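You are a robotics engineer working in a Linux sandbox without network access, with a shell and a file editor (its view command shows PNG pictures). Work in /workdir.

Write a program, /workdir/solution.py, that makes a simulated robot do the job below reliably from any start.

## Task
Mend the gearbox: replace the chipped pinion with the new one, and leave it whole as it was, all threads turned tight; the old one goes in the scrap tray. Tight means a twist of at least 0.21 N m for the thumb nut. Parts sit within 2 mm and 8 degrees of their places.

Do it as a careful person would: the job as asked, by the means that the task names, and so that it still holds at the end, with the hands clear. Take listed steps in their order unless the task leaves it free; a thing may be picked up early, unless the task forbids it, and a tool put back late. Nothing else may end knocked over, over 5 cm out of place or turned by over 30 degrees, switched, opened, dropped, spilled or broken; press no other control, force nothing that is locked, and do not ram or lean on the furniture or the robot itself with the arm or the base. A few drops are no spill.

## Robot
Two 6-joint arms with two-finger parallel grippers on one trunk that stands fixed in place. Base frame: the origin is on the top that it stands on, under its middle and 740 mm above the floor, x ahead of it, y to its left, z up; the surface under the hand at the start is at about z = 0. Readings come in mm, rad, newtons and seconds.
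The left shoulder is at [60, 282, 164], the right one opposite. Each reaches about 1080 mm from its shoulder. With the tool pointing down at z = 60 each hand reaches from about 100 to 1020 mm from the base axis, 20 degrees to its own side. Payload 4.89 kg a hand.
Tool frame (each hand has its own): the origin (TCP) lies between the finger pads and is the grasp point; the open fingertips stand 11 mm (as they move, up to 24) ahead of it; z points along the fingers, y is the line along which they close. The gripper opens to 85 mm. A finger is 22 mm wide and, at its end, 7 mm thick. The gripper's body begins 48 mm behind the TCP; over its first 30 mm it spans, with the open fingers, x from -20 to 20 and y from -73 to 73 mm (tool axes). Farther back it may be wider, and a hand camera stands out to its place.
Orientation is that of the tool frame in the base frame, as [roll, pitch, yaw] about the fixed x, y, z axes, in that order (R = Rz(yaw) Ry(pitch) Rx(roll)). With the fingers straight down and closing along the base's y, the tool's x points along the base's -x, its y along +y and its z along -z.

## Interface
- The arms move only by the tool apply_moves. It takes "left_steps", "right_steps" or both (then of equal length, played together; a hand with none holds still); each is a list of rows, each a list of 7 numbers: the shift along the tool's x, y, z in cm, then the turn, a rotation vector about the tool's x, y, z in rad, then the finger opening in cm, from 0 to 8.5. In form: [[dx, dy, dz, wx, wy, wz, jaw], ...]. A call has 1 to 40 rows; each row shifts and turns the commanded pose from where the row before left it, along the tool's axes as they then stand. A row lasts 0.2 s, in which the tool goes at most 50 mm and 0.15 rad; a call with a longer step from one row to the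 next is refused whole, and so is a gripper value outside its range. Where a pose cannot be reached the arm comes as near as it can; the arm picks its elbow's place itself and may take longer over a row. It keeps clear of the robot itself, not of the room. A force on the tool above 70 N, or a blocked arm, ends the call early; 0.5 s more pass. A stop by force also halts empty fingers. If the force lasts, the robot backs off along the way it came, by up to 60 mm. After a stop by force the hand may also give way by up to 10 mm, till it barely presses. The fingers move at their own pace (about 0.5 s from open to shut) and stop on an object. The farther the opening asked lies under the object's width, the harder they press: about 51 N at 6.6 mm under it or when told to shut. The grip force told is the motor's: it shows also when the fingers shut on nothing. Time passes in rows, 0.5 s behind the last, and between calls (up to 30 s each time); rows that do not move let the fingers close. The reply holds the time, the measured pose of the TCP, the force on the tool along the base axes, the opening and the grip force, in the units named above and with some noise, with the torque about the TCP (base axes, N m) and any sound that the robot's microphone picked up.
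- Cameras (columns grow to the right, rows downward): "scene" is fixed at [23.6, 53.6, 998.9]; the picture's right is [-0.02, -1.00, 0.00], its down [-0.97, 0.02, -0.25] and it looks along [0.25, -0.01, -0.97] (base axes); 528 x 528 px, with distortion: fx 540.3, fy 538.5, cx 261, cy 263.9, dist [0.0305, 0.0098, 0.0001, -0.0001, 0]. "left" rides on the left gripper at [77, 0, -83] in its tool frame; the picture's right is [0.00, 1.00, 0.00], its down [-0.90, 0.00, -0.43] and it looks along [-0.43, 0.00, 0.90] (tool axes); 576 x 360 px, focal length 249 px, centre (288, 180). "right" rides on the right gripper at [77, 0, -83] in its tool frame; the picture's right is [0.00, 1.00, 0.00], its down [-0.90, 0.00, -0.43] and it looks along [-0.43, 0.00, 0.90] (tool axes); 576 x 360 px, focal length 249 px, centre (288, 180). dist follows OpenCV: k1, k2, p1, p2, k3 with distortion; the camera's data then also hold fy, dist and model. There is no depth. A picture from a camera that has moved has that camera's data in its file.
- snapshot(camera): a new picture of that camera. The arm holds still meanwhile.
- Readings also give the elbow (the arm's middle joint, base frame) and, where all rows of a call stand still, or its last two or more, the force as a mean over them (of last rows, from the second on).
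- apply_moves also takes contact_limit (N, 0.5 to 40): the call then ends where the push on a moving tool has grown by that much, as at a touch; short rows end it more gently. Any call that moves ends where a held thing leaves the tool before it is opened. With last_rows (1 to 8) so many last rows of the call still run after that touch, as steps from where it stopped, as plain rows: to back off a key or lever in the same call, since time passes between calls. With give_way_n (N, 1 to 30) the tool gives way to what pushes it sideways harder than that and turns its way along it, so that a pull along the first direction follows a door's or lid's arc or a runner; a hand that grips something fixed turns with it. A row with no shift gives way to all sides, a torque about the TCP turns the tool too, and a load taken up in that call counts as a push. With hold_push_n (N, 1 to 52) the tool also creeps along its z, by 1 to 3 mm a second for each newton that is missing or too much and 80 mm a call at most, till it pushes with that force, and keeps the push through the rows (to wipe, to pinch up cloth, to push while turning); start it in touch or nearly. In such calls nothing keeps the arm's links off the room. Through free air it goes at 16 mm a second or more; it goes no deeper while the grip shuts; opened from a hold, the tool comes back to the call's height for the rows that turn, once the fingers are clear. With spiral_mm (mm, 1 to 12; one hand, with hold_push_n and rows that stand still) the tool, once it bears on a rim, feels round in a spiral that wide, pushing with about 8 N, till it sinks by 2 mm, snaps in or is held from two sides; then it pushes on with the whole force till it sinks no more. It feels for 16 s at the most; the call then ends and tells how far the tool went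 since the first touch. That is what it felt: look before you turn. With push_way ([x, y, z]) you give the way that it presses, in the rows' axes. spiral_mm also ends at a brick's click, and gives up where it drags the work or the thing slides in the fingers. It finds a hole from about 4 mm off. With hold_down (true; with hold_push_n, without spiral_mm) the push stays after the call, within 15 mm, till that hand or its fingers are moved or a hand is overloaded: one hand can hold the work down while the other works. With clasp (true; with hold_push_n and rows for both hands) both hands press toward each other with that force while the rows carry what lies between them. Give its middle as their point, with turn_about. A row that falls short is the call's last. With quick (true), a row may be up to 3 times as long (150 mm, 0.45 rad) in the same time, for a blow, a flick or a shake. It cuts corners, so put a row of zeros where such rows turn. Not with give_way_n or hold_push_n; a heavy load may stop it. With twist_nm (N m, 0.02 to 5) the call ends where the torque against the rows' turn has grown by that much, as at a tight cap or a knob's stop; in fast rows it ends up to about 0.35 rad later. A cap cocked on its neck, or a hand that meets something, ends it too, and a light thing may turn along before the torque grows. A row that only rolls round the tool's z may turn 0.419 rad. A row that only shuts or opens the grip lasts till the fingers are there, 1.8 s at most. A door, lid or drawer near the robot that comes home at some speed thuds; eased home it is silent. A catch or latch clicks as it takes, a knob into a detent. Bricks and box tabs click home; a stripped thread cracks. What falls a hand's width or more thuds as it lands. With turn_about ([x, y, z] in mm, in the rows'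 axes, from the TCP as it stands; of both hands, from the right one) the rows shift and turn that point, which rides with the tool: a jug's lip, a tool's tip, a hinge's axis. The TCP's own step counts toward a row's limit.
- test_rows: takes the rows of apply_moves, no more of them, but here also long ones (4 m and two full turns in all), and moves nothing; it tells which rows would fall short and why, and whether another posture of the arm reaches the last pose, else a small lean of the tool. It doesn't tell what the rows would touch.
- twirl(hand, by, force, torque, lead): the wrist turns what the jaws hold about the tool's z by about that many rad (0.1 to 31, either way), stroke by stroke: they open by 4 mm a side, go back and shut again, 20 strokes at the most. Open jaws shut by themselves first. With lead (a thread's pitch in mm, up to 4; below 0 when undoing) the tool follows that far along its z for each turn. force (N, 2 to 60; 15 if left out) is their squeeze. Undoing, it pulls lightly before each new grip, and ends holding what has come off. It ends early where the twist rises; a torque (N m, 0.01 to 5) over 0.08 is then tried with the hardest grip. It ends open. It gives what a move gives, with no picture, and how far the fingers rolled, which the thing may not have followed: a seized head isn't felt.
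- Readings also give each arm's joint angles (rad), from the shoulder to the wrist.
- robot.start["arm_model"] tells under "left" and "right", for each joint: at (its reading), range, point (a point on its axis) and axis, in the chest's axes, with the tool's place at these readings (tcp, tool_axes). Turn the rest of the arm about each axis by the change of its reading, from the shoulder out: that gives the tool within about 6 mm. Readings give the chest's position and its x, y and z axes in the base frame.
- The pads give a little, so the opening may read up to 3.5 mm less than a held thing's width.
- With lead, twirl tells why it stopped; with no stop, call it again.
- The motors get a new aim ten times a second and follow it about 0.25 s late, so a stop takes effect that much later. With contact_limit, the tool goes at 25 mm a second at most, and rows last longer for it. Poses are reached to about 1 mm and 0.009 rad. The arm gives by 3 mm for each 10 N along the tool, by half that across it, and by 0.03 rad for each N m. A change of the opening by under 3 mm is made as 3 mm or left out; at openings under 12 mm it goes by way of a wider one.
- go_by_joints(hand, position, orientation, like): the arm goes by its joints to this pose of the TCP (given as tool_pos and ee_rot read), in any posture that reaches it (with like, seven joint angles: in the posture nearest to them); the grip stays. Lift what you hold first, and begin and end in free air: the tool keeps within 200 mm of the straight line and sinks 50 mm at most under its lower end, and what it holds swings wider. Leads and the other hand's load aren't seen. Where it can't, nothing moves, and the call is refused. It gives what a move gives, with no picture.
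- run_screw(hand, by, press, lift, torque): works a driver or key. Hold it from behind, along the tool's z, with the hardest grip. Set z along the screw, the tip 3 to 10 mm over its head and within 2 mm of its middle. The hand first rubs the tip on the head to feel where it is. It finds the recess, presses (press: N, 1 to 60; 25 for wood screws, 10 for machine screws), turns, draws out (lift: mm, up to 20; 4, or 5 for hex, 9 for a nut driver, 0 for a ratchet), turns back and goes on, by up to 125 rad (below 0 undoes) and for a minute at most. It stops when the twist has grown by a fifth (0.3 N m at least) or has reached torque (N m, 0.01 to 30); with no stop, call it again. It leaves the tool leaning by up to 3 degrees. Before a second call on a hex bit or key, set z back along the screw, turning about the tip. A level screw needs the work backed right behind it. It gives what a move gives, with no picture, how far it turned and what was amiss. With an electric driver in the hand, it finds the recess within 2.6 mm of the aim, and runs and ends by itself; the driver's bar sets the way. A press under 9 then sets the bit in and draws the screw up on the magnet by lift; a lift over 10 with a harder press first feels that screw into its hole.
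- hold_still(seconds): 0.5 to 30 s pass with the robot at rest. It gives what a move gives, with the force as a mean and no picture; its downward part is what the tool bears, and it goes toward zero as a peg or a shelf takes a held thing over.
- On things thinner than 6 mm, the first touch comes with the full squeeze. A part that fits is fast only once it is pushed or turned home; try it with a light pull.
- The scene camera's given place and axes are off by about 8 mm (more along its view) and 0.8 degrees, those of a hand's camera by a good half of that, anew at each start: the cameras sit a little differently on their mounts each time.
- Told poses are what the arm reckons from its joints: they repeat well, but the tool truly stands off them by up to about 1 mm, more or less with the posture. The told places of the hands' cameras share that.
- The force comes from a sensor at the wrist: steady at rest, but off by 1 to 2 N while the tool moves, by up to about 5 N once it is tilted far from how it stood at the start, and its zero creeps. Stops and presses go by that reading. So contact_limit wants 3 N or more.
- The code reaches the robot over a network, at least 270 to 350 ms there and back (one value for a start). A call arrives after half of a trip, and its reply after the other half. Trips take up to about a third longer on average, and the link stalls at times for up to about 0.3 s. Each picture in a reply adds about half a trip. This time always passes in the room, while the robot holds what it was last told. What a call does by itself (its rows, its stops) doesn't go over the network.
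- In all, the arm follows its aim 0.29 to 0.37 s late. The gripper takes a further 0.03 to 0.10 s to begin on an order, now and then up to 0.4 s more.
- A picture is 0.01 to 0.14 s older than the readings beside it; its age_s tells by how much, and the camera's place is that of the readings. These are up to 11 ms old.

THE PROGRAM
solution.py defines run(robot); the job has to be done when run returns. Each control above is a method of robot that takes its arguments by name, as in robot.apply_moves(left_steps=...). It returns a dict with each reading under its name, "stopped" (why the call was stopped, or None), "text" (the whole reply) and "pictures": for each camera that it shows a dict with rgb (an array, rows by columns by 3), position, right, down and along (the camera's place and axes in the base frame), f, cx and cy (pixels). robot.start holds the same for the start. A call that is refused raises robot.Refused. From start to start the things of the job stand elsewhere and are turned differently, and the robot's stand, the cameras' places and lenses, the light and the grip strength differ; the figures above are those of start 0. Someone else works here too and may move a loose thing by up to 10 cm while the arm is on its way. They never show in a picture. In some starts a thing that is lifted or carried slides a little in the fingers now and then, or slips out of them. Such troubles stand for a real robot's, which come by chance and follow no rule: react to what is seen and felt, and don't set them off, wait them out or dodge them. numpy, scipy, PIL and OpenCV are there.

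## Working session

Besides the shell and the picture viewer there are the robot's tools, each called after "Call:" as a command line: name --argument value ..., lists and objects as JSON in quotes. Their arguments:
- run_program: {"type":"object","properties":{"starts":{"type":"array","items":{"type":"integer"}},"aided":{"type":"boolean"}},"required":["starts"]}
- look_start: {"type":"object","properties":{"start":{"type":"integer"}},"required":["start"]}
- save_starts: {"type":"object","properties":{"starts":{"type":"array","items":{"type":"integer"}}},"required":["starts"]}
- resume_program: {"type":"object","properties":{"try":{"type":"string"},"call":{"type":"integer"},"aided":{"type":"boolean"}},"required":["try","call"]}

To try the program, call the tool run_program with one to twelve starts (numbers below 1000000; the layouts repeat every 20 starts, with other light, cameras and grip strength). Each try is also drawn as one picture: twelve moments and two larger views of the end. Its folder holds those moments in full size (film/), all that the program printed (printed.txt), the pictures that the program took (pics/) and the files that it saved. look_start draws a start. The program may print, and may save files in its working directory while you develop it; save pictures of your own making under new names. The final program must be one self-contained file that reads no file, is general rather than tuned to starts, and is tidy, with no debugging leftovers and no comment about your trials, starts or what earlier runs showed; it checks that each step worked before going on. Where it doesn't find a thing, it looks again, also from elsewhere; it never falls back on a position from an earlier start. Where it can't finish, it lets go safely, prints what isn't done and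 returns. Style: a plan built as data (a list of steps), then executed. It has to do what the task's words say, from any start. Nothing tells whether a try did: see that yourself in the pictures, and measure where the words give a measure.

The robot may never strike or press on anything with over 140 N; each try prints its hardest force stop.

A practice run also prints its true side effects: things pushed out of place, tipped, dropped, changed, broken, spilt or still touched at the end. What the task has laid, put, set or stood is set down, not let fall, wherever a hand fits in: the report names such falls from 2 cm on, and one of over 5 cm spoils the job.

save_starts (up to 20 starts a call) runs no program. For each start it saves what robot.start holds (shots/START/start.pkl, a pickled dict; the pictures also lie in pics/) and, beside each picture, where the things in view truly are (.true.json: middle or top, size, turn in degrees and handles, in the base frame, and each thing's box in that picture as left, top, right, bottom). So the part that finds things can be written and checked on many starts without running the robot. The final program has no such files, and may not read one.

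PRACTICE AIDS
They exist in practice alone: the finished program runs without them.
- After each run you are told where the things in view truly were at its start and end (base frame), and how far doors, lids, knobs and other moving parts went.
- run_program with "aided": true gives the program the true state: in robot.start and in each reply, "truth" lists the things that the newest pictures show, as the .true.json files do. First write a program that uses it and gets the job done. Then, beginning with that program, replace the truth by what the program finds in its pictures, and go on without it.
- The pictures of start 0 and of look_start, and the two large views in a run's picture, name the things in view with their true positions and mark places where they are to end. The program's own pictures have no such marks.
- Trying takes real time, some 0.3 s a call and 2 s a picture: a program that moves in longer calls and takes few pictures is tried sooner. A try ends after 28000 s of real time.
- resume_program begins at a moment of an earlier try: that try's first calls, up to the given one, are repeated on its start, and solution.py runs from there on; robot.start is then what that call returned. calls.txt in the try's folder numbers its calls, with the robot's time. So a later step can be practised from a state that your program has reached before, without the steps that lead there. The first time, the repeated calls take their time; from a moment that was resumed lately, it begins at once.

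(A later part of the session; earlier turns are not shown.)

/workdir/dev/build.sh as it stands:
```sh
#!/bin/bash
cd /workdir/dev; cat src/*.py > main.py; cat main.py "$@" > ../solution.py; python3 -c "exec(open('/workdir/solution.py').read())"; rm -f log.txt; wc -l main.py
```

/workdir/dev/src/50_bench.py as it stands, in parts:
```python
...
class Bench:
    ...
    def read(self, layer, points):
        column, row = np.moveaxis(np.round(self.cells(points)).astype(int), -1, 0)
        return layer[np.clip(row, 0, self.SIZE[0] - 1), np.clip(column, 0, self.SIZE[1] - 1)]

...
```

```bash
cd /workdir/dev; cat src/60_job.py
```

```text
# ---------------------------------------------------------------------------------------------------------------------
# The job.

LOOKOUTS = [(400, 470, 320), (260, 130, 360), (230, -100, 280)]
MORE_LOOKOUTS = [(170, 30, 260, 0), (400, -200, 330, -40), (300, 300, 330, 40), (250, -150, 280, -90), (400, 560, 320, 90)]
AT_REST = (330, -160, 680)
HOVER, CARRY_HEIGHT = 32.0, 38.0
SURE = 0.6
STROKE, STROKE_ROWS = 300.0, 13
TIGHT = 0.4


@dataclass(eq=False)
class Part:
    name: str
    shape: Shape
    placed: np.ndarray
    seat: np.ndarray = None
    entry: float = 0.0
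    grasp: np.ndarray = None
    seat_yaw: float = 0.0
    tight: bool = False

    @property
    def on_axis(self):
        """Whether it sits on its shaft, pin or stud, home or not."""
        return (self.seat is not None and np.linalg.norm((self.placed - self.seat)[:2, 3]) < 3.5
                and tilt_of(self.placed) < 12 and self.placed[2, 3] < self.entry + 3)

    @property
    def home(self):
        return self.on_axis and abs(self.placed[2, 3] - self.seat[2, 3]) < 1.5

    @property
    def solids(self):
        return [apply(self.placed, solid) for solid in self.shape.solids]


class Job:
    def __init__(self, robot):
        self.robot, self.arm, self.idle = robot, Arm(robot, 'left'), Arm(robot, 'right')
        self.lens, self.bench = Lens(), Bench()
        self.parts, self.fixed, self.overview = {}, [], []
        self.frame = self.held = None

    # Looking.

    def look(self):
        picture = self.robot.snapshot(camera=self.arm.hand)['pictures'][self.arm.hand]
        return View(picture, self.arm.tool, self.arm.opening, self.lens)

    def look_from(self, tool):
        """A view from there, or from as near as the arm comes."""
        self.arm.move(self.route(tool))
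        self.check_held()
        return self.look()

    def could_be(self, part, placed):
        """Whether a thing seen there is not already accounted for as something else."""
        twins = [other.placed for other in self.parts.values() if other is not part and other.shape is part.shape]
        return (all(np.linalg.norm((twin - placed)[:2, 3]) > part.shape.radius for twin in twins)
                and self.bench.read(self.bench.clutter, placed[:2, 3]) < 20)

    def sighting(self, part, view, span):
        """The part's pose if this view shows it: where it was last seen, or else within the span."""
        def guesses():
            yield part.placed
            yield from likely_places(part.shape, view, part.placed[:2, 3], span)
        for guess in guesses():
            result = best_fit(part.shape, guess, [view])
            if result.score > SURE and self.could_be(part, result.placed):
                return result.placed
        return None

    def search(self, part):
        x, y = part.placed[:2, 3]
        yaw = yaw_of(self.arm.tool @ DOWN)
        nearby = [(hand_at(x, y, 230, turn), 170) for turn in (yaw, yaw + 120, yaw - 120)]
        for tool, span in nearby + [(hand_at(*place), 500) for place in LOOKOUTS + MORE_LOOKOUTS]:
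            if abs(self.arm.wrist(tool)) < WRIST_RANGE:
                placed = self.sighting(part, self.look_from(tool), span)
                if placed is not None:
                    part.placed = placed
                    return
        raise Trouble(f'the {part.name} is not to be seen')

    def locate(self, part):
        """Looks for a loose part from where the hand is, then from elsewhere; True if it is where it was thought to be."""
        expected, placed = part.placed, self.sighting(part, self.look(), 130)
        if placed is None:
            self.search(part)
            return False
        part.placed = placed
        return np.abs(apply(placed, part.shape.cloud) - apply(expected, part.shape.cloud)).max() < 4 or (
            part.shape.period <= 30 and np.linalg.norm((placed - expected)[:3, 3]) < 3)

    def measure_on_axis(self, part):
        """Looks how high the part sits on its shaft, pin or stud; False if it is not seen there."""
        view = self.look()
        spreads = LEVEL if part.shape is BRIDGE else ON_AXIS
        results = [best_fit(part.shape, raised(part.seat, height), [view], spreads)
                   for height in np.arange(0, part.entry - part.seat[2, 3] + 1, 6)]
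        best = max(results, key=lambda result: result.score)
        if best.score > 0.4:
            part.placed = best.placed
        return best.score > 0.4 and part.on_axis

    def track_held(self, view):
        """Follows the held part where it has slid in the fingers."""
        part, tool = self.held, self.arm.tool
        expected, pads = tool @ part.grasp, tool @ pose(z=fingertip(self.arm.opening) - 8)
        best = max((fit(part.shape, raised(expected, -slide), [view], IN_HAND, pivot=pads) for slide in (0, 5, 10)),
                   key=lambda result: result.score)
        if best.score > max(0.4, agreement(part.shape, expected, [view]) + 0.15):
            part.grasp = inverse(tool) @ best.placed

    # Getting about.

    def solids(self, without=None):
        return self.fixed + [solid for part in self.parts.values() if part not in (self.held, without) for solid in part.solids]

    def route(self, goal):
        """Waypoints to the goal: straight up, over all that is known to stand in the way, and straight down."""
        cloud = hand_cloud(max(self.arm.jaw, self.arm.opening))
        if self.held:
            cloud = np.vstack([cloud, apply(self.held.grasp, self.held.shape.cloud)])
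        heights = np.maximum(self.bench.heights(self.solids(), margin=12) + 11, CARRY_HEIGHT)
        line = [self.arm.aim, *self.arm.between(self.arm.aim, goal, step=15.0)]
        own = np.array([tool[2, 3] for tool in line])
        floors = own + [self.bench.overlap(heights, apply(tool, cloud)) for tool in line]
        floors[[0, -1]] = np.maximum(floors, own)[[0, -1]]
        if self.frame is None:
            floors = np.maximum(floors, min(own[-1], Bench.TALLEST + 40))
        apart = np.abs(np.arange(len(line))[:, None] - np.arange(len(line)))
        levels = np.max(floors - 12.0 * np.maximum(apart - 1, 0), axis=1)
        way = [raised(tool, level - z) for tool, level, z in zip(line, levels, own)]
        rise = [way[0], STILL] if levels[0] > own[0] + 2 else []
        sink = [STILL, goal] if levels[-1] > own[-1] + 2 else [goal]
        return [*rise, *way[2:-1:2], way[-1], *sink]

    def check_held(self):
        part = self.held
        if part and ('left the tool' in self.arm.stopped or self.arm.opening < part.shape.grip.width - 7):
            self.held, below = None, self.arm.tool @ part.grasp
            part.placed = pose(*below[:2, 3], yaw=yaw_of(below))
            raise Trouble(f'the {part.name} has slipped out of the fingers')

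    def play(self, rows, **options):
        """Runs the rows; False if a touch or a twist that was asked for ended them."""
        whole = self.arm.play(rows, **options)
        self.check_held()
        if not whole and not (options and 'asked' in self.arm.stopped):
            raise Trouble(self.arm.stopped or 'the hand does not reach there')
        return whole

    def move(self, waypoints, step=40.0, **options):
        return self.play(self.arm.rows(waypoints, step), **options)

    def set_jaw(self, opening):
        """The row that takes the fingers to this opening."""
        self.arm.jaw = opening
        return [self.arm.row()]

    def best_tool(self, tools, opening, yaw, part):
        """Of these poses of the hand the one that is in reach, clear of the things round the part, and nearest to the yaw."""
        cloud = hand_cloud(opening)
        layers = [self.bench.heights(self.solids(without=part), margin) for margin in (0, 5, 12)]

        def cost(tool):
            overlaps = [self.bench.overlap(layer, apply(tool, cloud)) for layer in layers]
            return abs(wrap(yaw_of(tool @ DOWN) - yaw)) + np.dot(np.greater(overlaps, 0.5), (1000, 150, 50))
        for tool in sorted((tool for tool in tools if abs(self.arm.wrist(tool)) < WRIST_RANGE), key=cost):
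            if self.arm.reaches([raised(self.arm.aim, 100), raised(tool, 100), tool]):
                return tool
        raise Trouble(f'the hand does not reach the place of the {part.name}')

    # Picking up and putting down.

    def grip_for(self, part, yaw):
        grip = part.shape.grip
        tools = [part.placed @ hand_at(0, 0, grip.height, turn) for turn in grip.yaws]
        return self.best_tool(tools, grip.opening, yaw, part)

    def approach(self, part):
        """Brings the open fingers over a loose part, following it if it has been moved; gives the pose to grip it in."""
        for _ in range(5):
            yaw = yaw_of(part.placed @ inverse(part.grasp) @ DOWN) if part.grasp is not None else 0.0
            tool, expected = self.grip_for(part, yaw), part.placed
            self.move(self.route(raised(tool, HOVER)))
            if self.locate(part):
                if part.shape.period <= 30:
                    return pose(*(part.placed - expected)[:3, 3]) @ tool
                return part.placed @ inverse(expected) @ tool
        raise Trouble(f'the {part.name} is not where it was seen')

    def pick(self, part, yaw=None):
        grip = part.shape.grip
        self.arm.jaw = grip.opening
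        if part.on_axis:
            tool = part.placed @ hand_at(0, 0, grip.height, (part.seat_yaw if yaw is None else yaw) - yaw_of(part.placed))
            self.move(self.route(raised(tool, HOVER / 2)))
        else:
            tool = self.approach(part)
        above = raised(tool, self.arm.aim[2, 3] - tool[2, 3])
        self.move([above, STILL, tool], step=4.0, contact_limit=5)
        if self.arm.tool[2, 3] > tool[2, 3] + 3:
            raise Trouble(f'the fingers do not get down beside the {part.name}')
        self.play(self.set_jaw(0.0))
        if abs(self.arm.opening + 1 - grip.width) > 4:
            raise Trouble(f'the fingers have not got the {part.name}')
        seen = fit(part.shape, part.placed, [self.look()], reaches=(4, 3, 2, 2))
        if seen.score > SURE and np.linalg.norm((seen.placed - part.placed)[:2, 3]) < (1.5 if part.on_axis else 6):
            part.placed = seen.placed
        self.held, part.grasp = part, inverse(self.arm.tool) @ part.placed

    def lift(self, step=15.0):
        """Draws the held part straight up, till it is clear of its shaft, pin or stud."""
        part = self.held
        if part.on_axis:
            self.move([raised(self.arm.aim, part.entry + 11 - (self.arm.tool @ part.grasp)[2, 3])], step)

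    def release(self):
        part, self.held = self.held, None
        part.placed = self.arm.tool @ part.grasp
        rows = self.set_jaw(part.shape.grip.opening)
        self.play(rows + self.arm.rows([self.arm.tool, raised(self.arm.tool, HOVER)], step=12.0))

    def set_down(self, placed):
        """Lowers the held part, from above that place, till it stands."""
        part = self.held
        self.track_held(self.look())
        tool = placed @ inverse(part.grasp)
        above = raised(tool, self.arm.aim[2, 3] - tool[2, 3])
        rows = self.arm.rows([above, raised(tool, 6)], step=5.0) + [self.arm.row(tool[2, :3] * -2.0)] * 7
        self.play(rows, contact_limit=3)
        if (self.arm.tool @ part.grasp)[2, 3] > placed[2, 3] + 10:
            raise Trouble(f'something is in the way under the {part.name}')
        self.release()
        part.placed = pose(*part.placed[:2, 3], placed[2, 3], yaw=yaw_of(part.placed))

    def free_places(self, part):
        """Places on the bare bench for the part, best first: near, in easy reach, and with room for the hand all round."""
        bench = self.bench
        room = bench.distances(~bench.bare | (bench.heights(self.solids(without=part)) > 0))
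        from_tall = bench.distances(bench.clutter > 40)
        spots = np.stack(np.meshgrid(np.arange(100, 620, 15.0), np.arange(-300, 700, 15.0)), -1).reshape(-1, 2)
        reach = np.linalg.norm(spots - self.arm.base, axis=1)
        from_robot = np.minimum(np.linalg.norm(spots, axis=1), np.linalg.norm(spots - self.idle.base, axis=1) - 100)
        common = (np.linalg.norm(spots - part.placed[:2, 3], axis=1) + 3 * np.maximum(0, 350 - reach)
                  + 3 * np.maximum(0, reach - 620) + 3 * np.maximum(0, 240 - from_robot)
                  + 3 * np.maximum(0, 130 - bench.read(from_tall, spots)))
        options = []
        for turn in (0, 45, -45, 90, -90) if part.shape is BRIDGE else (0,):
            turned = pose(yaw=yaw_of(part.placed) + turn)
            gap = bench.read(room, spots[:, None] + apply(turned, part.shape.cloud)[:, :2]).min(1)
            costs = common + 8 * np.maximum(0, 50 - gap) + abs(turn) / 2
            options += [(costs[k], pose(*spots[k]) @ turned) for k in np.argsort(costs)[:40:4] if gap[k] > 12]
        return [placed for _, placed in sorted(options, key=lambda option: option[0])]

    def park(self):
        part = self.held
        for placed in self.free_places(part):
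            turns = (0, 180) if part.shape is BRIDGE else range(0, 360, 30)
            tools = [placed @ pose(yaw=turn) @ inverse(part.grasp) for turn in turns]
            try:
                tool = self.best_tool(tools, part.shape.grip.opening, yaw_of(self.arm.tool @ DOWN), part)
            except Trouble:
                continue
            self.lift()
            self.move(self.route(raised(tool, CARRY_HEIGHT)), step=32.0)
            return self.set_down(tool @ part.grasp)
        raise Trouble(f'there is no room for the {part.name}')

    def present(self, yaw=None):
        """Brings the held part over its seat; gives the hand's pose with the part home."""
        part = self.held
        yaw = part.seat_yaw if yaw is None else yaw
        turn = wrap(yaw - yaw_of(part.seat @ inverse(part.grasp) @ DOWN))
        if part.shape is not NUT:
            turn -= wrap(turn, part.shape.period)
        seat, clear = part.seat @ pose(yaw=turn), part.entry + 11 - part.seat[2, 3]
        self.lift()
        self.move(self.route(raised(seat, clear) @ inverse(part.grasp)), step=32.0)
        self.track_held(self.look())
        if tilt_of(self.arm.tool @ part.grasp) > 8:
            raise Trouble(f'the {part.name} has tilted in the fingers')
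        return seat @ inverse(part.grasp)

    def feel_in(self, tool, short):
        """Lowers the held part onto its shaft, pin or stud, feeling about till it is no more than so far from home."""
        part = self.held
        for x, y, turn in [(0, 0, 0), (1, 0, 3), (-1, 0, -3), (0, 1, 6), (0, -1, -6), (2, 0, 0), (-2, 0, 0), (0, 2, 9), (0, -2, -9)]:
            goal = pose(x, y) @ tool @ pose(yaw=turn * min(1, 20 / part.shape.period))
            above = raised(goal, self.arm.tool[2, 3] - goal[2, 3] + (2 if x or y else 0))
            self.move([above, STILL, raised(goal, -5)], step=3.0, contact_limit=4)
            if self.arm.tool[2, 3] < tool[2, 3] + short:
                return
        raise Trouble(f'the {part.name} does not go in')

    # Threads.

    def stroke(self, way):
        """Rows that turn the nut down (way 1) or up (way -1) by one stroke of the wrist."""
        turn = way * STROKE / STROKE_ROWS
        return [self.arm.row((0, 0, THREAD_PITCH * turn / 360), (0, 0, turn))] * STROKE_ROWS

    def new_hold(self, way):
        """Rows that let go of the nut, turn the wrist back and grip again."""
        rows = self.set_jaw(NUT.grip.opening - 2)
        rows += [self.arm.row(turn=(0, 0, -way * STROKE / STROKE_ROWS))] * STROKE_ROWS
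        return rows + self.set_jaw(0.0)

    def holds_by_thread(self):
        """Tries the held nut with a light pull."""
        slack, level = self.arm.force[2], self.arm.aim
        self.move([raised(level, 4.5), STILL, STILL, STILL], step=1.5)
        caught = self.arm.force[2] < min(slack, 0) - 3
        if caught:
            self.move([level])
        return caught

    # The steps of the plan.

    def make_room(self):
        self.idle.move([raised(self.idle.aim, 480 - self.idle.aim[2, 3]), hand_at(*AT_REST)])

    def has_room(self):
        return self.idle.tool[2, 3] > AT_REST[2] - 100

    def find_gearbox(self):
        self.overview = [self.look_from(hand_at(*place)) for place in LOOKOUTS]
        self.lens.balance = colour_balance(self.overview)
        for view in itertools.chain(self.overview[::-1], (self.look_from(hand_at(*place)) for place in MORE_LOOKOUTS)):
            view.channels.clear()
            frame = gearbox_in(view, view.tool[:2, 3])
            if frame is None:
                continue
            stations = [((0, -25, 190), -120), ((0, 0, 150), -50), ((-20, 25, 220), 20), ((0, 0, 160), 90)]
            self.arm.move([raised(hand_at(*frame[:2, 3], 0), self.arm.aim[2, 3])])
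            views = [self.look_from(frame @ hand_at(*place, yaw)) for place, yaw in stations]
            members = [(PLATE, pose()), (KNOB, pose(z=KNOB_SEAT)), *((NUT, pose(*post, NUT_SEAT)) for post in POSTS)]
            frame = calibrate(views + self.overview[1:], frame, members)
            if min(agreement(shape, frame @ seat, views) for shape, seat in members) > SURE:
                self.overview += views
                return self.lay_out(frame)

    def lay_out(self, frame):
        self.frame, self.fixed = frame, [apply(frame, solid) for solid in HOUSING]
        for name, shape, place, entry in [('knob', KNOB, (0, 0, KNOB_SEAT), SHAFT_TOP),
                                          ('left nut', NUT, (*POSTS[0], NUT_SEAT), STUD_TOP),
                                          ('right nut', NUT, (*POSTS[1], NUT_SEAT), STUD_TOP),
                                          ('bridge', BRIDGE, (0, 0, BRIDGE_SEAT), SHAFT_TOP),
                                          ('spider', SPIDER, (0, 0, SPIDER_SEAT), SHAFT_TOP)]:
            seat = frame @ pose(*place)
            self.parts[name] = Part(name, shape, seat, seat, entry, seat_yaw=yaw_of(frame) - (90 if shape is BRIDGE else 0))

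    def knows_gearbox(self):
        return self.frame is not None

    def survey_bench(self):
        for name, shape in (('tray', TRAY), ('new pinion', PINION)):
            part = Part(name, shape, pose(*self.frame[:2, 3]))
            sightings = (self.sighting(part, view, 450) for view in self.overview[len(LOOKOUTS) - 1::-1])
            placed = next((placed for placed in sightings if placed is not None), None)
            if placed is None:
                self.search(part)
            else:
                part.placed = placed
            self.parts[name] = part
        self.bench.learn(self.overview, self.solids())

    def knows_bench(self):
        return bool(self.free_places(self.parts['bridge']))

    def take_off(self, part):
        home = part.home
        self.pick(part)
        if home and part.on_axis:
            part.seat = part.placed
        self.park()

    def unscrew(self, part):
        if not part.on_axis:
            return self.take_off(part)
        home = part.home
        self.pick(part, yaw=self.arm.swing(part.seat) - STROKE / 2)
        if home:
            part.seat = part.placed
        for number in range(12):
            self.play((self.new_hold(-1) if number else []) + self.stroke(-1))
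            part.placed = self.arm.tool @ part.grasp
            if not self.holds_by_thread():
                return self.park()
        raise Trouble(f'the {part.name} does not come off')

    def is_parked(self, part):
        if part.on_axis:
            return False
        self.locate(part)
        return part.placed[2, 3] < 1 and tilt_of(part.placed) < 1

    def find_pins(self):
        spider = self.parts['spider']
        views = [self.look_from(self.frame @ hand_at(20, 0, 135, yaw)) for yaw in (-60, 0)]
        best = max((fit(SPIDER, spider.seat @ pose(yaw=turn), views) for turn in range(-60, 60, 12)), key=lambda result: result.score)
        if best.score < 0.4:
            raise Trouble('the spider is not seen in its place')
        spider.placed = spider.seat = pose(*spider.seat[:3, 3], yaw=yaw_of(best.placed))
        spider.seat_yaw = yaw_of(spider.seat)
        self.pins = [spider.seat @ pose(yaw=turn) @ pose(PIN_CIRCLE, 0, PINION_SEAT - SPIDER_SEAT) for turn in (0, 120, -120)]
        self.fixed += [apply(pin, solid) for pin in self.pins for solid in PIN]

    def knows_pins(self):
        return True

    def find_chipped(self):
        view = self.look_from(self.frame @ hand_at(60, 0, 140))
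        brownness = [np.median(sample(view.channel('brown') / (view.channel('light') + 10),
                                      view.pixels(apply(pin, at_height(circle(16), 14)))[None])) for pin in self.pins]
        order = np.argsort(brownness)
        if brownness[order[2]] < brownness[order[1]] + 0.12:
            raise Trouble('no pinion looks worn')
        pin = self.pins[order[2]]
        fits = [best_fit(shape, self.pins[k], [view], ON_AXIS) for k, shape in zip(order, (PINION, PINION, CHIPPED))]
        phase = np.angle(sum(f.score ** 2 * np.exp(2j * np.pi * yaw_of(f.placed) / PINION.period) for f in fits))
        seat = pose(*pin[:3, 3], yaw=phase / (2 * np.pi) * PINION.period)
        inward = wrap(yaw_of(pin) + 180)
        yaw = min((inward, inward + 180), key=lambda yaw: abs(self.arm.wrist(hand_at(*pin[:3, 3], yaw))) > 140)
        self.parts['chipped pinion'] = Part('chipped pinion', CHIPPED, seat, seat, PIN_TOP, seat_yaw=yaw)
        new = self.parts['new pinion']
        new.seat, new.entry, new.seat_yaw = seat, PIN_TOP, yaw

    def knows_chipped(self):
        return 'chipped pinion' in self.parts

    def scrap(self, part):
        tray = self.parts['tray']
        self.pick(part)
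        for _ in range(4):
            tools = [tray.placed @ pose(z=TRAY_FLOOR, yaw=turn) @ inverse(part.grasp) for turn in range(0, 360, 15)]
            tool = self.best_tool(tools, part.shape.grip.opening, 0.0, tray)
            self.lift()
            part.seat = None
            self.move(self.route(raised(tool, CARRY_HEIGHT + 10)), step=32.0)
            if self.locate(tray):
                return self.set_down(tool @ part.grasp)
        raise Trouble('the tray is not where it was seen')

    def is_scrapped(self, part):
        return part.seat is None

    def put_in(self, part):
        self.pick(part)
        self.feel_in(self.present(), short=6)
        self.release()

    def is_home(self, part):
        return self.measure_on_axis(part) and part.home

    def screw_on(self, part):
        yaw = self.arm.swing(part.seat) + STROKE / 2
        started = part.on_axis
        self.pick(part, yaw)
        if not started:
            self.feel_in(self.present(yaw), short=10)
        for number in range(12):
            if number:
                self.play(self.new_hold(1))
            if not self.play(self.stroke(1), twist_nm=0.12):
                break
            if number == 0 and not self.holds_by_thread():
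                raise Trouble(f'the thread of the {part.name} has not caught')
        self.release()

    def tighten(self, part):
        self.pick(part, yaw_of(self.arm.tool @ DOWN))
        self.held = None
        self.arm.call('twirl', hand=self.arm.hand, by=3, force=40, torque=TIGHT, lead=THREAD_PITCH)
        part.tight = 'rose to the torque asked' in self.arm.text
        self.held = part
        self.release()

    def is_tight(self, part):
        return part.tight and self.is_home(part)

    def press_on(self, part):
        self.pick(part)
        self.feel_in(self.present(), short=10)
        self.play([self.arm.row()] * 12, hold_push_n=35)
        self.release()

    def withdraw(self):
        self.move(self.route(raised(self.frame @ DOWN, 280)))

    def is_clear(self):
        return self.arm.tool[2, 3] > 250

    def let_go(self):
        """Leaves the hand empty and clear of everything."""
        if self.held:
            self.park()
        else:
            self.arm.play(self.set_jaw(min(85.0, max(self.arm.jaw, self.arm.opening + 10))))
            self.arm.move([raised(self.arm.aim, max(0, 150 - self.arm.aim[2, 3]))], step=20.0)


# ---------------------------------------------------------------------------------------------------------------------
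# The plan.

@dataclass
class Step:
    words: str
    action: object
    check: object
    part: str = None


PLAN = [
    Step('draw the right arm out of the way', Job.make_room, Job.has_room),
    Step('find the gearbox', Job.find_gearbox, Job.knows_gearbox),
    Step('find the tray, the new pinion and room for the parts', Job.survey_bench, Job.knows_bench),
    Step('pull the knob off', Job.take_off, Job.is_parked, 'knob'),
    Step('undo the left nut', Job.unscrew, Job.is_parked, 'left nut'),
    Step('undo the right nut', Job.unscrew, Job.is_parked, 'right nut'),
    Step('lift the bridge off', Job.take_off, Job.is_parked, 'bridge'),
    Step('find the pins', Job.find_pins, Job.knows_pins),
    Step('lift the spider off', Job.take_off, Job.is_parked, 'spider'),
    Step('find the chipped pinion', Job.find_chipped, Job.knows_chipped),
    Step('put the chipped pinion in the scrap tray', Job.scrap, Job.is_scrapped, 'chipped pinion'),
    Step('put the new pinion in', Job.put_in, Job.is_home, 'new pinion'),
    Step('put the spider back', Job.put_in, Job.is_home, 'spider'),
    Step('put the bridge back', Job.put_in, Job.is_home, 'bridge'),
    Step('screw the left nut on', Job.screw_on, Job.is_home, 'left nut'),
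    Step('turn the left nut tight', Job.tighten, Job.is_tight, 'left nut'),
    Step('screw the right nut on', Job.screw_on, Job.is_home, 'right nut'),
    Step('turn the right nut tight', Job.tighten, Job.is_tight, 'right nut'),
    Step('press the knob on', Job.press_on, Job.is_home, 'knob'),
    Step('take the hand away', Job.withdraw, Job.is_clear),
]
TRIES = 3


def carry_out(job, step):
    arguments = [job.parts[step.part]] if step.part else []
    for _ in range(TRIES):
        try:
            step.action(job, *arguments)
            if step.check(job, *arguments):
                return True
            print(f'Could not {step.words}: the check failed.')
        except (Trouble, job.robot.Refused) as trouble:
            print(f'Could not {step.words}: {trouble}.')
        try:
            job.let_go()
        except (Trouble, job.robot.Refused) as trouble:
            print(f'Could not clear the hand: {trouble}.')
    return False


def run(robot):
    job = Job(robot)
    for number, step in enumerate(PLAN):
        if not carry_out(job, step):
            print('Not done: ' + '; '.join(left.words for left in PLAN[number:]) + '.')
            return
    print('The gearbox is mended.')
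```

```bash
cd /workdir/dev; cat hooks.py; cat tl.py; cat t6.py
```

```text
# ---- development hooks
import pickle as _pk, time as _tm, sys as _sys, traceback as _tb
_log=open('log.txt','w',buffering=1); _print=print; _S=dict(n=0,clock=0,truth=None,job=None,step='')
np.set_printoptions(suppress=True,precision=1,linewidth=250)
def L(*a): _print(*a,file=_log)
def print(*a): _print('[%d]'%_S['clock'],*a); L('!!!!',*a)
def _d(T): return '(%.1f %.1f %.1f y%.1f t%.1f)'%(*T[:3,3],yaw_of(T),tilt_of(T))
_NAMES={'knob':'drive knob','left nut':'thumb nut','right nut':'thumb nut','bridge':'bearing bridge','spider':'pin spider','new pinion':'pinion','chipped pinion':'chipped pinion','tray':'scrap tray'}
def _true(part,at=None):
    T=[t for t in _S['truth'] or [] if t['name']==_NAMES[part.name] and 'centre' in t]
    if not T: return ''
    at=part.placed if at is None else at
    t=min(T,key=lambda t:np.linalg.norm(np.array(t['centre'])-at[:3,3])); return 'TRUE %s foot %s y%s t%s'%(t['centre'][:2],t['foot_top_z'],t['yaw'],t['tilt'])
_call=Arm.call
def _c(self,control,**kw):
    r=getattr(self.robot,control)(**kw); self.read(r); _S['clock']=r['clock']; _S['n']+=1
    ex=[l for l in r['text'].split('\n') if not l.startswith(('left_','right_','chest','clock','truth')) and 'joints allow' not in l and l.strip()]
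    n=len(kw.get(self.hand+'_steps',[])); o={k:v for k,v in kw.items() if 'steps' not in k}
    L('  #%d t%.0f %s n%d %s'%(_S['n'],r['clock'],_sys._getframe(2).f_code.co_name+'<'+_sys._getframe(3).f_code.co_name+'<'+_sys._getframe(4).f_code.co_name if control=='apply_moves' else control,n,o or ''),_d(self.tool@DOWN),'F',self.force,'T%.2f'%r[self.hand+'_wrist_torque'][2],'w%.1f g%.0f'%(self.opening,self.squeeze),' | '.join(ex)[:260])
Arm.call=_c
_reaches=Arm.reaches
def _r(self,w):
    ok=_reaches(self,w); _S['n']+=1
    if not ok: L('  #%d no reach'%_S['n'],_d(w[-1]@DOWN))
    return ok
Arm.reaches=_r
def _look(self):
    r=self.robot.snapshot(camera=self.arm.hand); pic=r['pictures'][self.arm.hand]; _S['truth']=r.get('truth'); _S['n']+=1; _S['job']=self
    who=_sys._getframe(1).f_code.co_name
    _pk.dump(dict(pic={k:v for k,v in pic.items() if k!='rgb'},tool=self.arm.tool,w=self.arm.opening,truth=r.get('truth'),who=who,step=_S['step'],mount=self.lens.mount,balance=self.lens.balance,
        held=self.held and self.held.name,parts={k:(p.placed,p.seat,p.grasp) for k,p in self.parts.items()},jpg=cv2.imencode('.png',pic['rgb'])[1]),open('v%03d.pkl'%_S['n'],'wb'))
    L('  #%d look'%_S['n'],who)
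    return View(pic,self.arm.tool,self.arm.opening,self.lens)
Job.look=_look
_last={}
def _wrapfit(name):
    f=globals()[name]
    def g(*a,**k):
        r=f(*a,**k); _last.setdefault('s',[]).append(round(float(r.score),2)); return r
    globals()[name]=g
_wrapfit('fit')
def _wrap(name):
    f=getattr(Job,name)
    def g(self,*a,**k):
        _last['s']=[]; r=f(self,*a,**k)
        p=a[0] if a and isinstance(a[0],Part) else self.held
        if p is not None:
            at=self.arm.tool@p.grasp if self.held is p else p.placed
            L('    =',name,p.name,r if not isinstance(r,np.ndarray) else _d(r),_d(at),'grasp '+_d(DOWN@p.grasp) if self.held is p else '','score',max(_last['s'],default=None) if name!='pick' else _last['s'][-1:],_true(p,at))
        return r
    setattr(Job,name,g)
for _n in ('locate','search','measure_on_axis','track_held','pick'): _wrap(_n)
_co=carry_out
def carry_out(job,step):
    _S['step']=step.words; L('STEP',step.words,'t%.0f'%_S['clock'])
    if _S['job'] is not None: _pk.dump({k:v for k,v in job.__dict__.items() if k in('frame','fixed')}|dict(bare=job.bench.bare,clutter=job.bench.clutter),open('state.pkl','wb'))
    try: return _co(job,step)
    except Exception: L(_tb.format_exc()); raise
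import pickle,glob,time,sys,json
for f in sorted(glob.glob('/workdir/dev/src/[123]*.py')): exec(open(f).read())
np.set_printoptions(suppress=True,precision=2,linewidth=200)
def lens_of(st):
    L=Lens(); L.mount=pose(*pickle.load(open(f'/tmp/cal{st}.pkl','rb'))[:6]); return L
def load(f,lens):
    d=pickle.load(open('/workdir/runs/'+f+'.pkl','rb')); T=pose(*d['p']); T[:3,:3]=d['R']
    v=View(d['pic'],T,d['w'],lens); v.truth=d['truth']; v.raw=d['pic']['rgb']; return v
def draw(v,items,size=480,label='',r=None,c=None):
    E=[]
    for shape,T in items:
        P,N,F,S=match_edges(shape,T,v,2); E.append((v.pixels(apply(T,P)),F,S))
    uv=np.vstack([e[0] for e in E])
    if len(uv)==0: uv=np.array([[0,0],[575,359]])
    if c is None: c=(uv.min(0)+uv.max(0))/2
    if r is None: r=(uv.max(0)-uv.min(0)).max()/2+8
    s=size/(2*r); M=np.array([[s,0,size/2-s*c[0]],[0,s,size/2-s*c[1]]])
    im=cv2.warpAffine(np.clip(255*(v.raw[...,::-1]/255.)**.75,0,255).astype(np.uint8),M,(size,size),flags=cv2.INTER_CUBIC)
    for u,F,S in E:
        for a,b,ok in zip(u,F,S):
            good=ok and np.linalg.norm(a-b)<.9
            cv2.circle(im,tuple(np.round((M@[*a,1])*8).astype(int)),12,(255,255,0) if good else (255,0,255),-1,cv2.LINE_AA,3)
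    cv2.putText(im,label,(3,14),0,.45,(255,255,255),1); return im
def sheet(L,cols=4,f='/tmp/m1.png'):
    L=L+[np.zeros_like(L[0])]*(-len(L)%cols); cv2.imwrite(f,np.vstack([np.hstack(L[i:i+cols]) for i in range(0,len(L),cols)]))
def desc(T): return '%.1f %.1f %.1f y%.1f t%.1f'%(*T[:3,3],yaw_of(T),tilt_of(T))
def tru(v,name): return [(t.get('centre',t.get('top')),t['yaw'],t.get('tilt')) for t in v.truth if t['name']==name]
def views_of(run,lens):
    out=[]
    for d in pickle.load(open(f'/workdir/runs/{run}/views.pkl','rb')):
        v=View(d['pic'],d['tool'],d['w'],lens); v.truth=d['truth']; v.raw=d['pic']['rgb']; v.d=d; out.append(v)
    return out
def balance(views):
    rgb=np.concatenate([v.rgb[:200:4,::4].reshape(-1,3) for v in views]); m=np.median(rgb/(rgb.mean(1,keepdims=True)+1),0); return m.mean()/m
exec(open('/workdir/dev/main.py').read()); src=open('/workdir/dev/tl.py').read().replace("for f in sorted(glob.glob('/workdir/dev/src/[123]*.py')): exec(open(f).read())",""); exec(src)
class R: pass
ims=[]
for s in range(10):
    r=R(); r.start=pickle.load(open(f'/workdir/shots/{s}/start.pkl','rb')); j=Job(r); V=views_of(f'015_start{s}',j.lens); j.overview=V
    t0=time.time(); j.lens.balance=colour_balance(V[:3])
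    fr=[gearbox_in(v,v.tool[:2,3]) for v in V[2::-1]]; mem=[(PLATE,pose()),(KNOB,pose(z=80)),*((NUT,pose(*p,76)) for p in POSTS)]
    G=calibrate(V[3:]+V[1:3],[f for f in fr if f is not None][0],mem); j.lay_out(G); j.survey_bench(); t1=time.time()
    out=[]
    for n in ('knob','left nut','right nut','bridge','spider'):
        p=j.parts[n]; p.placed=j.free_places(p)[0]; out.append(desc(p.placed)[:-5])
    print(s,[f is not None for f in fr],desc(G),out,'%.1f %.1f'%(t1-t0,time.time()-t1))
    H=j.bench.heights(j.solids()); im=np.dstack([j.bench.bare*60,np.clip(H*2+(H>0)*60,0,255),j.bench.clutter*.9]).astype(np.uint8); ims.append(cv2.resize(im.transpose(1,0,2)[::-1,::-1],None,fx=.7,fy=.7))
sheet(ims,4)
```

```bash
cd /workdir/dev; python3 - <<'E'
import re
s=open('src/60_job.py').read()
s=s.replace("""            costs = common + 8 * np.maximum(0, 50 - gap) + abs(turn) / 2
""","""            costs = common + 12 * np.maximum(0, 55 - gap) + abs(turn) / 2 + 1e4 * (gap <= 12)
""")
open('src/60_job.py','w').write(s)
E
./build.sh hooks.py; python3 t6.py
```

```text
1153 main.py
0 [True, True, False] 300.3 119.9 0.0 y-0.0 t0.0 ['415.0 -90.0 0.0 y-0.0', '415.0 420.0 0.0 y-0.0', '265.0 -180.0 0.0 y-0.0', '475.0 480.0 0.0 y45.0', '340.0 345.0 0.0 y-0.0'] 7.2 0.2
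1 [True, True, False] 200.2 119.7 0.0 y0.0 t0.0 ['265.0 -120.0 0.0 y0.0', '400.0 495.0 0.0 y0.0', '340.0 -180.0 0.0 y0.0', '370.0 585.0 0.0 y-45.0', '265.0 345.0 0.0 y0.0'] 5.9 0.2
2 [True, True, False] 248.9 70.2 0.0 y-0.0 t0.0 ['265.0 -135.0 0.0 y-0.0', '415.0 390.0 0.0 y-0.0', '355.0 -120.0 0.0 y-0.0', '505.0 435.0 0.0 y-0.0', '325.0 300.0 0.0 y-0.0'] 6.9 0.2
3 [True, True, False] 300.8 120.5 0.0 y-0.0 t0.0 ['400.0 330.0 0.0 y-0.0', '415.0 420.0 0.0 y-0.0', '370.0 -75.0 0.0 y-0.0', '520.0 405.0 0.0 y-0.0', '400.0 525.0 0.0 y-0.0'] 5.2 0.1
4 [True, True, False] 300.2 120.0 0.0 y0.1 t0.0 ['445.0 300.0 0.0 y0.1', '415.0 390.0 0.0 y0.1', '385.0 -75.0 0.0 y0.1', '460.0 465.0 0.0 y45.1', '550.0 540.0 0.0 y0.1'] 6.2 0.2
5 [True, True, False] 300.3 119.9 0.0 y-0.1 t0.0 ['325.0 -90.0 0.0 y-0.1', '355.0 315.0 0.0 y-0.1', '340.0 -180.0 0.0 y-0.1', '415.0 480.0 0.0 y-0.1', '520.0 465.0 0.0 y-0.1'] 5.6 0.2
6 [True, True, False] 299.3 119.7 0.0 y-0.1 t0.0 ['415.0 420.0 0.0 y-0.1', '340.0 315.0 0.0 y-0.1', '175.0 -165.0 0.0 y-0.1', '505.0 465.0 0.0 y-0.1', '385.0 540.0 0.0 y-0.1'] 5.6 0.2
7 [True, True, False] 299.7 119.6 0.0 y-0.1 t0.0 ['400.0 330.0 0.0 y-0.1', '415.0 420.0 0.0 y-0.1', '235.0 -75.0 0.0 y-0.1', '445.0 510.0 0.0 y44.9', '550.0 570.0 0.0 y-0.1'] 5.5 0.1
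8 [True, True, False] 250.4 69.8 0.0 y-0.0 t0.0 ['415.0 375.0 0.0 y-0.0', '505.0 375.0 0.0 y-0.0', '250.0 -120.0 0.0 y-0.0', '415.0 465.0 0.0 y90.0', '370.0 585.0 0.0 y-0.0'] 5.2 0.2
9 [True, True, False] 299.9 119.4 0.0 y0.0 t0.0 ['400.0 345.0 0.0 y0.0', '415.0 435.0 0.0 y0.0', '265.0 -75.0 0.0 y0.0', '520.0 405.0 0.0 y0.0', '400.0 540.0 0.0 y0.0'] 6.9 0.2
```

View /tmp/m1.png

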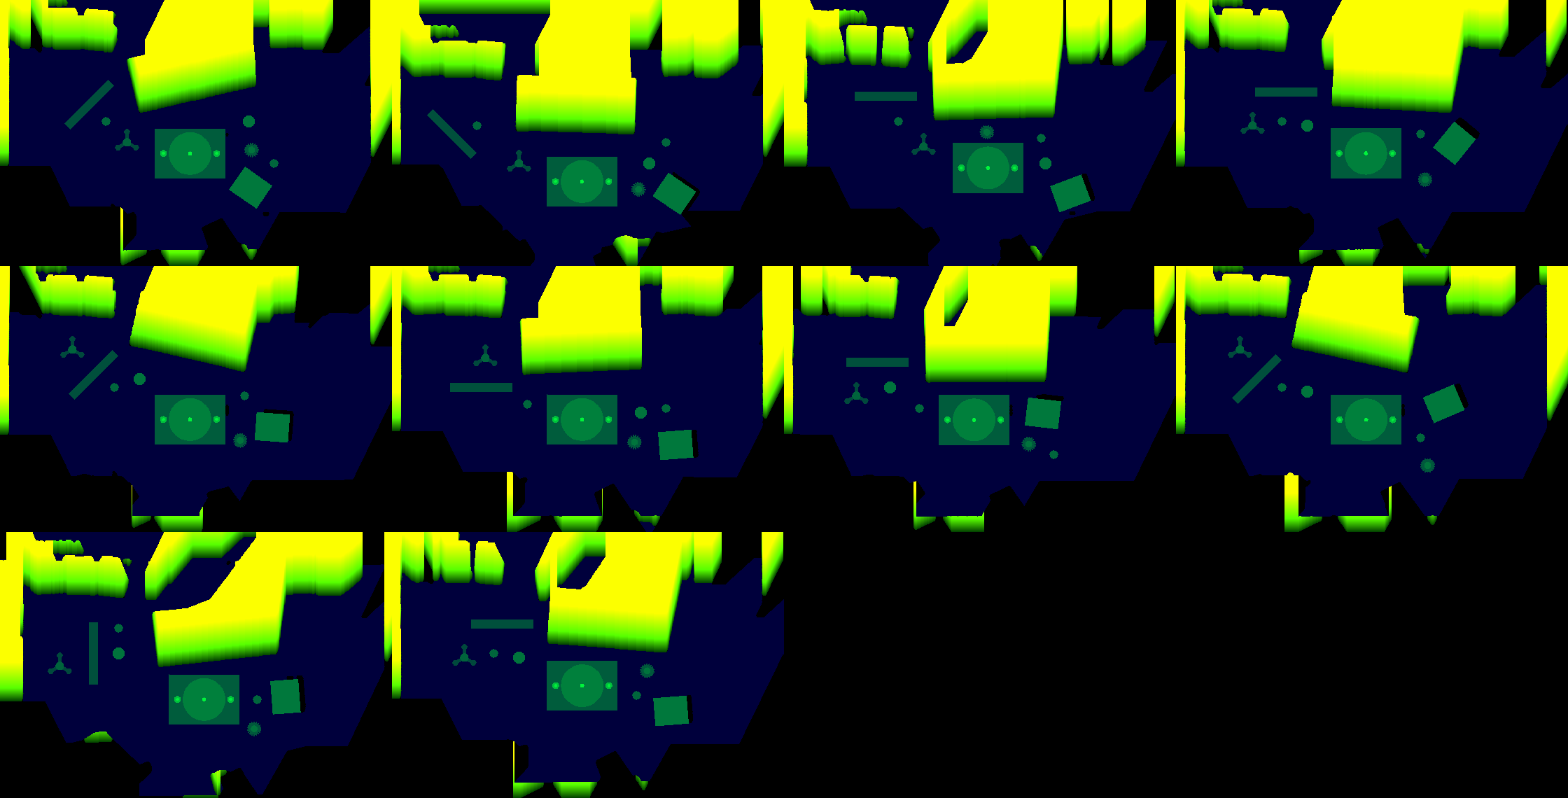

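Call:
run_program --starts '[0,2,3,6]' --aided true

```text
start 0: the program ran to its end; ended at 731 s after 302 calls; force stops 0; side effects: none; picture: runs/016_start0/film.png
truly, at the start (base frame, mm): ring gear middle [300.0, 120.0, 25.0], turned -90.0 degrees; sun gear middle [300.0, 120.0, 49.0], turned -90.0 degrees; pinion middle [313.0, -100.0, 14.0], turned 110.0 degrees; pinion middle [338.0, 120.0, 30.0], turned 10.0 degrees; pinion middle [281.0, 152.0, 30.0], turned 130.0 degrees; pin spider middle [309.0, 120.0, 54.0], turned -90.0 degrees; bearing bridge middle [300.0, 120.0, 71.0], turned -90.0 degrees; thumb nut middle [300.0, 215.0, 87.0], turned -90.0 degrees; thumb nut middle [300.0, 25.0, 87.0], turned -90.0 degrees; drive knob middle [300.0, 120.0, 94.0], turned -90.0 degrees; chipped pinion middle [281.0, 88.0, 30.0], turned -110.0 degrees; scrap tray top [177.0, -96.0, 4.0], turned -125.0 degrees; gearbox leaflet middle [585.0, 116.0, 133.0], turned -77.0 degrees; shim carton middle [710.0, 450.0, 22.0], turned -96.0 degrees; circlip carton middle [710.0, -210.0, 30.0], turned -86.0 degrees; seal carton middle [710.0, 565.0, 26.0], turned -91.0 degrees
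truly, at the end (base frame, mm): ring gear middle [300.0, 120.0, 25.0], turned -90.0 degrees; sun gear middle [300.0, 120.0, 49.0], turned -91.0 degrees; pinion middle [281.0, 87.0, 30.0], turned 171.0 degrees; pinion middle [338.0, 120.0, 30.0], turned 10.0 degrees; pinion middle [281.0, 153.0, 30.0], turned 131.0 degrees; pin spider middle [309.0, 120.0, 54.0], turned -90.0 degrees; bearing bridge middle [301.0, 120.0, 71.0], turned -90.0 degrees; thumb nut middle [300.0, 215.0, 87.0], turned 121.0 degrees; thumb nut middle [300.0, 25.0, 87.0], turned 122.0 degrees; drive knob middle [300.0, 120.0, 94.0], turned -91.0 degrees; chipped pinion middle [179.0, -96.0, 18.0], turned -170.0 degrees; scrap tray top [177.0, -96.0, 4.0], turned -125.0 degrees; gearbox leaflet middle [585.0, 116.0, 133.0], turned -77.0 degrees; scrap tray middle [177.0, -96.0, 15.0], turned -125.0 degrees
[367] Could not put the new pinion in: the new pinion does not go in.
[410] Could not put the spider back: the spider has slipped out of the fingers.
[448] Could not put the spider back: the spider does not go in.
[730] The gearbox is mended.

start 2: the program ran to its end; ended at 511 s after 526 calls; force stops 0; side effects: planet worn is still touched; picture: runs/016_start2/film.png
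truly, at the start (base frame, mm): ring gear middle [250.0, 70.0, 25.0], turned -90.0 degrees; sun gear middle [250.0, 70.0, 49.0], turned -90.0 degrees; pinion middle [378.0, 73.0, 14.0], turned -92.0 degrees; pinion middle [288.0, 70.0, 30.0], turned 10.0 degrees; pinion middle [231.0, 102.0, 30.0], turned 130.0 degrees; pin spider middle [259.0, 70.0, 54.0], turned -90.0 degrees; bearing bridge middle [250.0, 70.0, 71.0], turned -90.0 degrees; thumb nut middle [250.0, 165.0, 87.0], turned -90.0 degrees; thumb nut middle [250.0, -25.0, 87.0], turned -90.0 degrees; drive knob middle [250.0, 70.0, 94.0], turned -90.0 degrees; chipped pinion middle [231.0, 37.0, 30.0], turned -110.0 degrees; scrap tray top [164.0, -222.0, 4.0], turned -69.0 degrees; circlip carton middle [660.0, -260.0, 30.0], turned -86.0 degrees; shim carton middle [660.0, 400.0, 22.0], turned -96.0 degrees; grease carton middle [660.0, -375.0, 26.0], turned -91.0 degrees; gearbox leaflet middle [523.0, 53.0, 133.0], turned -88.0 degrees
truly, at the end (base frame, mm): ring gear middle [250.0, 70.0, 25.0], turned -90.0 degrees; sun gear middle [250.0, 70.0, 49.0], turned -91.0 degrees; pinion middle [378.0, 73.0, 14.0], turned -92.0 degrees; pinion middle [288.0, 70.0, 30.0], turned 10.0 degrees; pinion middle [231.0, 102.0, 30.0], turned 130.0 degrees; pin spider middle [336.0, 300.0, 10.0], turned -90.0 degrees; bearing bridge middle [506.0, 435.0, 5.0], turned -90.0 degrees; thumb nut middle [414.0, 392.0, 11.0], turned -155.0 degrees; thumb nut middle [355.0, -118.0, 11.0], turned -156.0 degrees; drive knob middle [266.0, -135.0, 14.0], turned -90.0 degrees; chipped pinion middle [161.0, -220.0, 204.0], turned -171.0 degrees; scrap tray top [164.0, -222.0, 4.0], turned -69.0 degrees; scrap tray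 middle [164.0, -222.0, 15.0], turned -69.0 degrees
[359] Could not put the chipped pinion in the scrap tray: the tray is not where it was seen.
[359] Could not clear the hand: there is no room for the chipped pinion.
[359] Could not put the chipped pinion in the scrap tray: the hand does not reach the place of the chipped pinion.
[359] Could not clear the hand: there is no room for the chipped pinion.
[359] Could not put the chipped pinion in the scrap tray: the hand does not reach the place of the chipped pinion.
[359] Could not clear the hand: there is no room for the chipped pinion.
[359] Not done: put the chipped pinion in the scrap tray; put the new pinion in; put the spider back; put the bridge back; screw the left nut on; turn the left nut tight; screw the right nut on; turn the right nut tight; press the knob on; take the hand away.

start 3: the program ran to its end; ended at 631 s after 241 calls; force stops 0; side effects: none; picture: runs/016_start3/film.png
truly, at the start (base frame, mm): ring gear middle [300.0, 120.0, 25.0], turned -90.0 degrees; sun gear middle [300.0, 120.0, 49.0], turned -90.0 degrees; pinion middle [206.0, -92.0, 14.0], turned 23.0 degrees; pinion middle [338.0, 120.0, 30.0], turned 10.0 degrees; pinion middle [281.0, 152.0, 30.0], turned 130.0 degrees; pin spider middle [309.0, 120.0, 54.0], turned -90.0 degrees; bearing bridge middle [300.0, 120.0, 71.0], turned -90.0 degrees; thumb nut middle [300.0, 215.0, 87.0], turned -90.0 degrees; thumb nut middle [300.0, 25.0, 87.0], turned -90.0 degrees; drive knob middle [300.0, 120.0, 94.0], turned -90.0 degrees; chipped pinion middle [281.0, 87.0, 30.0], turned -110.0 degrees; scrap tray top [336.0, -195.0, 4.0], turned -39.0 degrees; gearbox leaflet middle [552.0, 24.0, 133.0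], turned -93.0 degrees; circlip carton middle [710.0, -210.0, 30.0], turned -86.0 degrees; scrap tray middle [336.0, -195.0, 15.0], turned -39.0 degrees; grease carton middle [710.0, -325.0, 26.0], turned -91.0 degrees
truly, at the end (base frame, mm): ring gear middle [300.0, 120.0, 25.0], turned -90.0 degrees; sun gear middle [300.0, 120.0, 49.0], turned -90.0 degrees; pinion middle [282.0, 87.0, 30.0], turned 90.0 degrees; pinion middle [338.0, 120.0, 30.0], turned 10.0 degrees; pinion middle [281.0, 152.0, 30.0], turned 130.0 degrees; pin spider middle [310.0, 120.0, 54.0], turned -90.0 degrees; bearing bridge middle [301.0, 120.0, 71.0], turned -90.0 degrees; thumb nut middle [300.0, 215.0, 87.0], turned 128.0 degrees; thumb nut middle [300.0, 25.0, 87.0], turned 119.0 degrees; drive knob middle [300.0, 120.0, 94.0], turned -89.0 degrees; chipped pinion middle [337.0, -196.0, 18.0], turned -169.0 degrees; scrap tray top [336.0, -195.0, 4.0], turned -39.0 degrees; gearbox leaflet middle [552.0, 24.0, 133.0], turned -93.0 degrees; scrap tray middle [336.0, -195.0, 15.0], turned -39.0 degrees
[631] The gearbox is mended.

start 6: the program ran to its end; ended at 482 s after 210 calls; force stops 0; side effects: none; picture: runs/016_start6/film.png
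truly, at the start (base frame, mm): ring gear middle [300.0, 120.0, 25.0], turned -90.0 degrees; sun gear middle [300.0, 120.0, 49.0], turned -90.0 degrees; pinion middle [213.0, -76.0, 14.0], turned -125.0 degrees; pinion middle [338.0, 120.0, 30.0], turned 10.0 degrees; pinion middle [281.0, 152.0, 30.0], turned 130.0 degrees; pin spider middle [309.0, 120.0, 54.0], turned -90.0 degrees; bearing bridge middle [300.0, 120.0, 71.0], turned -90.0 degrees; thumb nut middle [300.0, 215.0, 87.0], turned -90.0 degrees; thumb nut middle [300.0, 25.0, 87.0], turned -90.0 degrees; drive knob middle [300.0, 120.0, 94.0], turned -90.0 degrees; chipped pinion middle [281.0, 87.0, 30.0], turned -110.0 degrees; scrap tray top [323.0, -125.0, 4.0], turned -97.0 degrees; gearbox leaflet middle [531.0, 79.0, 133.0], turned -90.0 degrees; shim carton middle [710.0, 450.0, 22.0], turned -96.0 degrees; circlip carton middle [710.0, -210.0, 30.0], turned -86.0 degrees; seal carton middle [710.0, 565.0, 26.0], turned -91.0 degrees
truly, at the end (base frame, mm): ring gear middle [300.0, 120.0, 25.0], turned -90.0 degrees; sun gear middle [300.0, 120.0, 49.0], turned -91.0 degrees; pinion middle [213.0, -76.0, 14.0], turned -125.0 degrees; pinion middle [338.0, 120.0, 30.0], turned 10.0 degrees; pinion middle [281.0, 152.0, 30.0], turned 130.0 degrees; pin spider middle [411.0, 540.0, 10.0], turned -90.0 degrees; bearing bridge middle [520.0, 465.0, 5.0], turned -90.0 degrees; thumb nut middle [339.0, 316.0, 11.0], turned -152.0 degrees; thumb nut middle [176.0, -163.0, 11.0], turned -178.0 degrees; drive knob middle [416.0, 420.0, 14.0], turned -90.0 degrees; chipped pinion middle [130.0, 74.0, 14.0], turned -167.0 degrees; scrap tray top [323.0, -125.0, 4.0], turned -97.0 degrees; scrap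 tray middle [323.0, -125.0, 15.0], turned -97.0 degrees; gearbox leaflet middle [531.0, 79.0, 133.0], turned -90.0 degrees
[370] Could not put the chipped pinion in the scrap tray: the tray is not where it was seen.
[420] Could not put the chipped pinion in the scrap tray: the tray is not where it was seen.
[469] Could not put the chipped pinion in the scrap tray: the tray is not where it was seen.
[481] Not done: put the chipped pinion in the scrap tray; put the new pinion in; put the spider back; put the bridge back; screw the left nut on; turn the left nut tight; screw the right nut on; turn the right nut tight; press the knob on; take the hand away.
```

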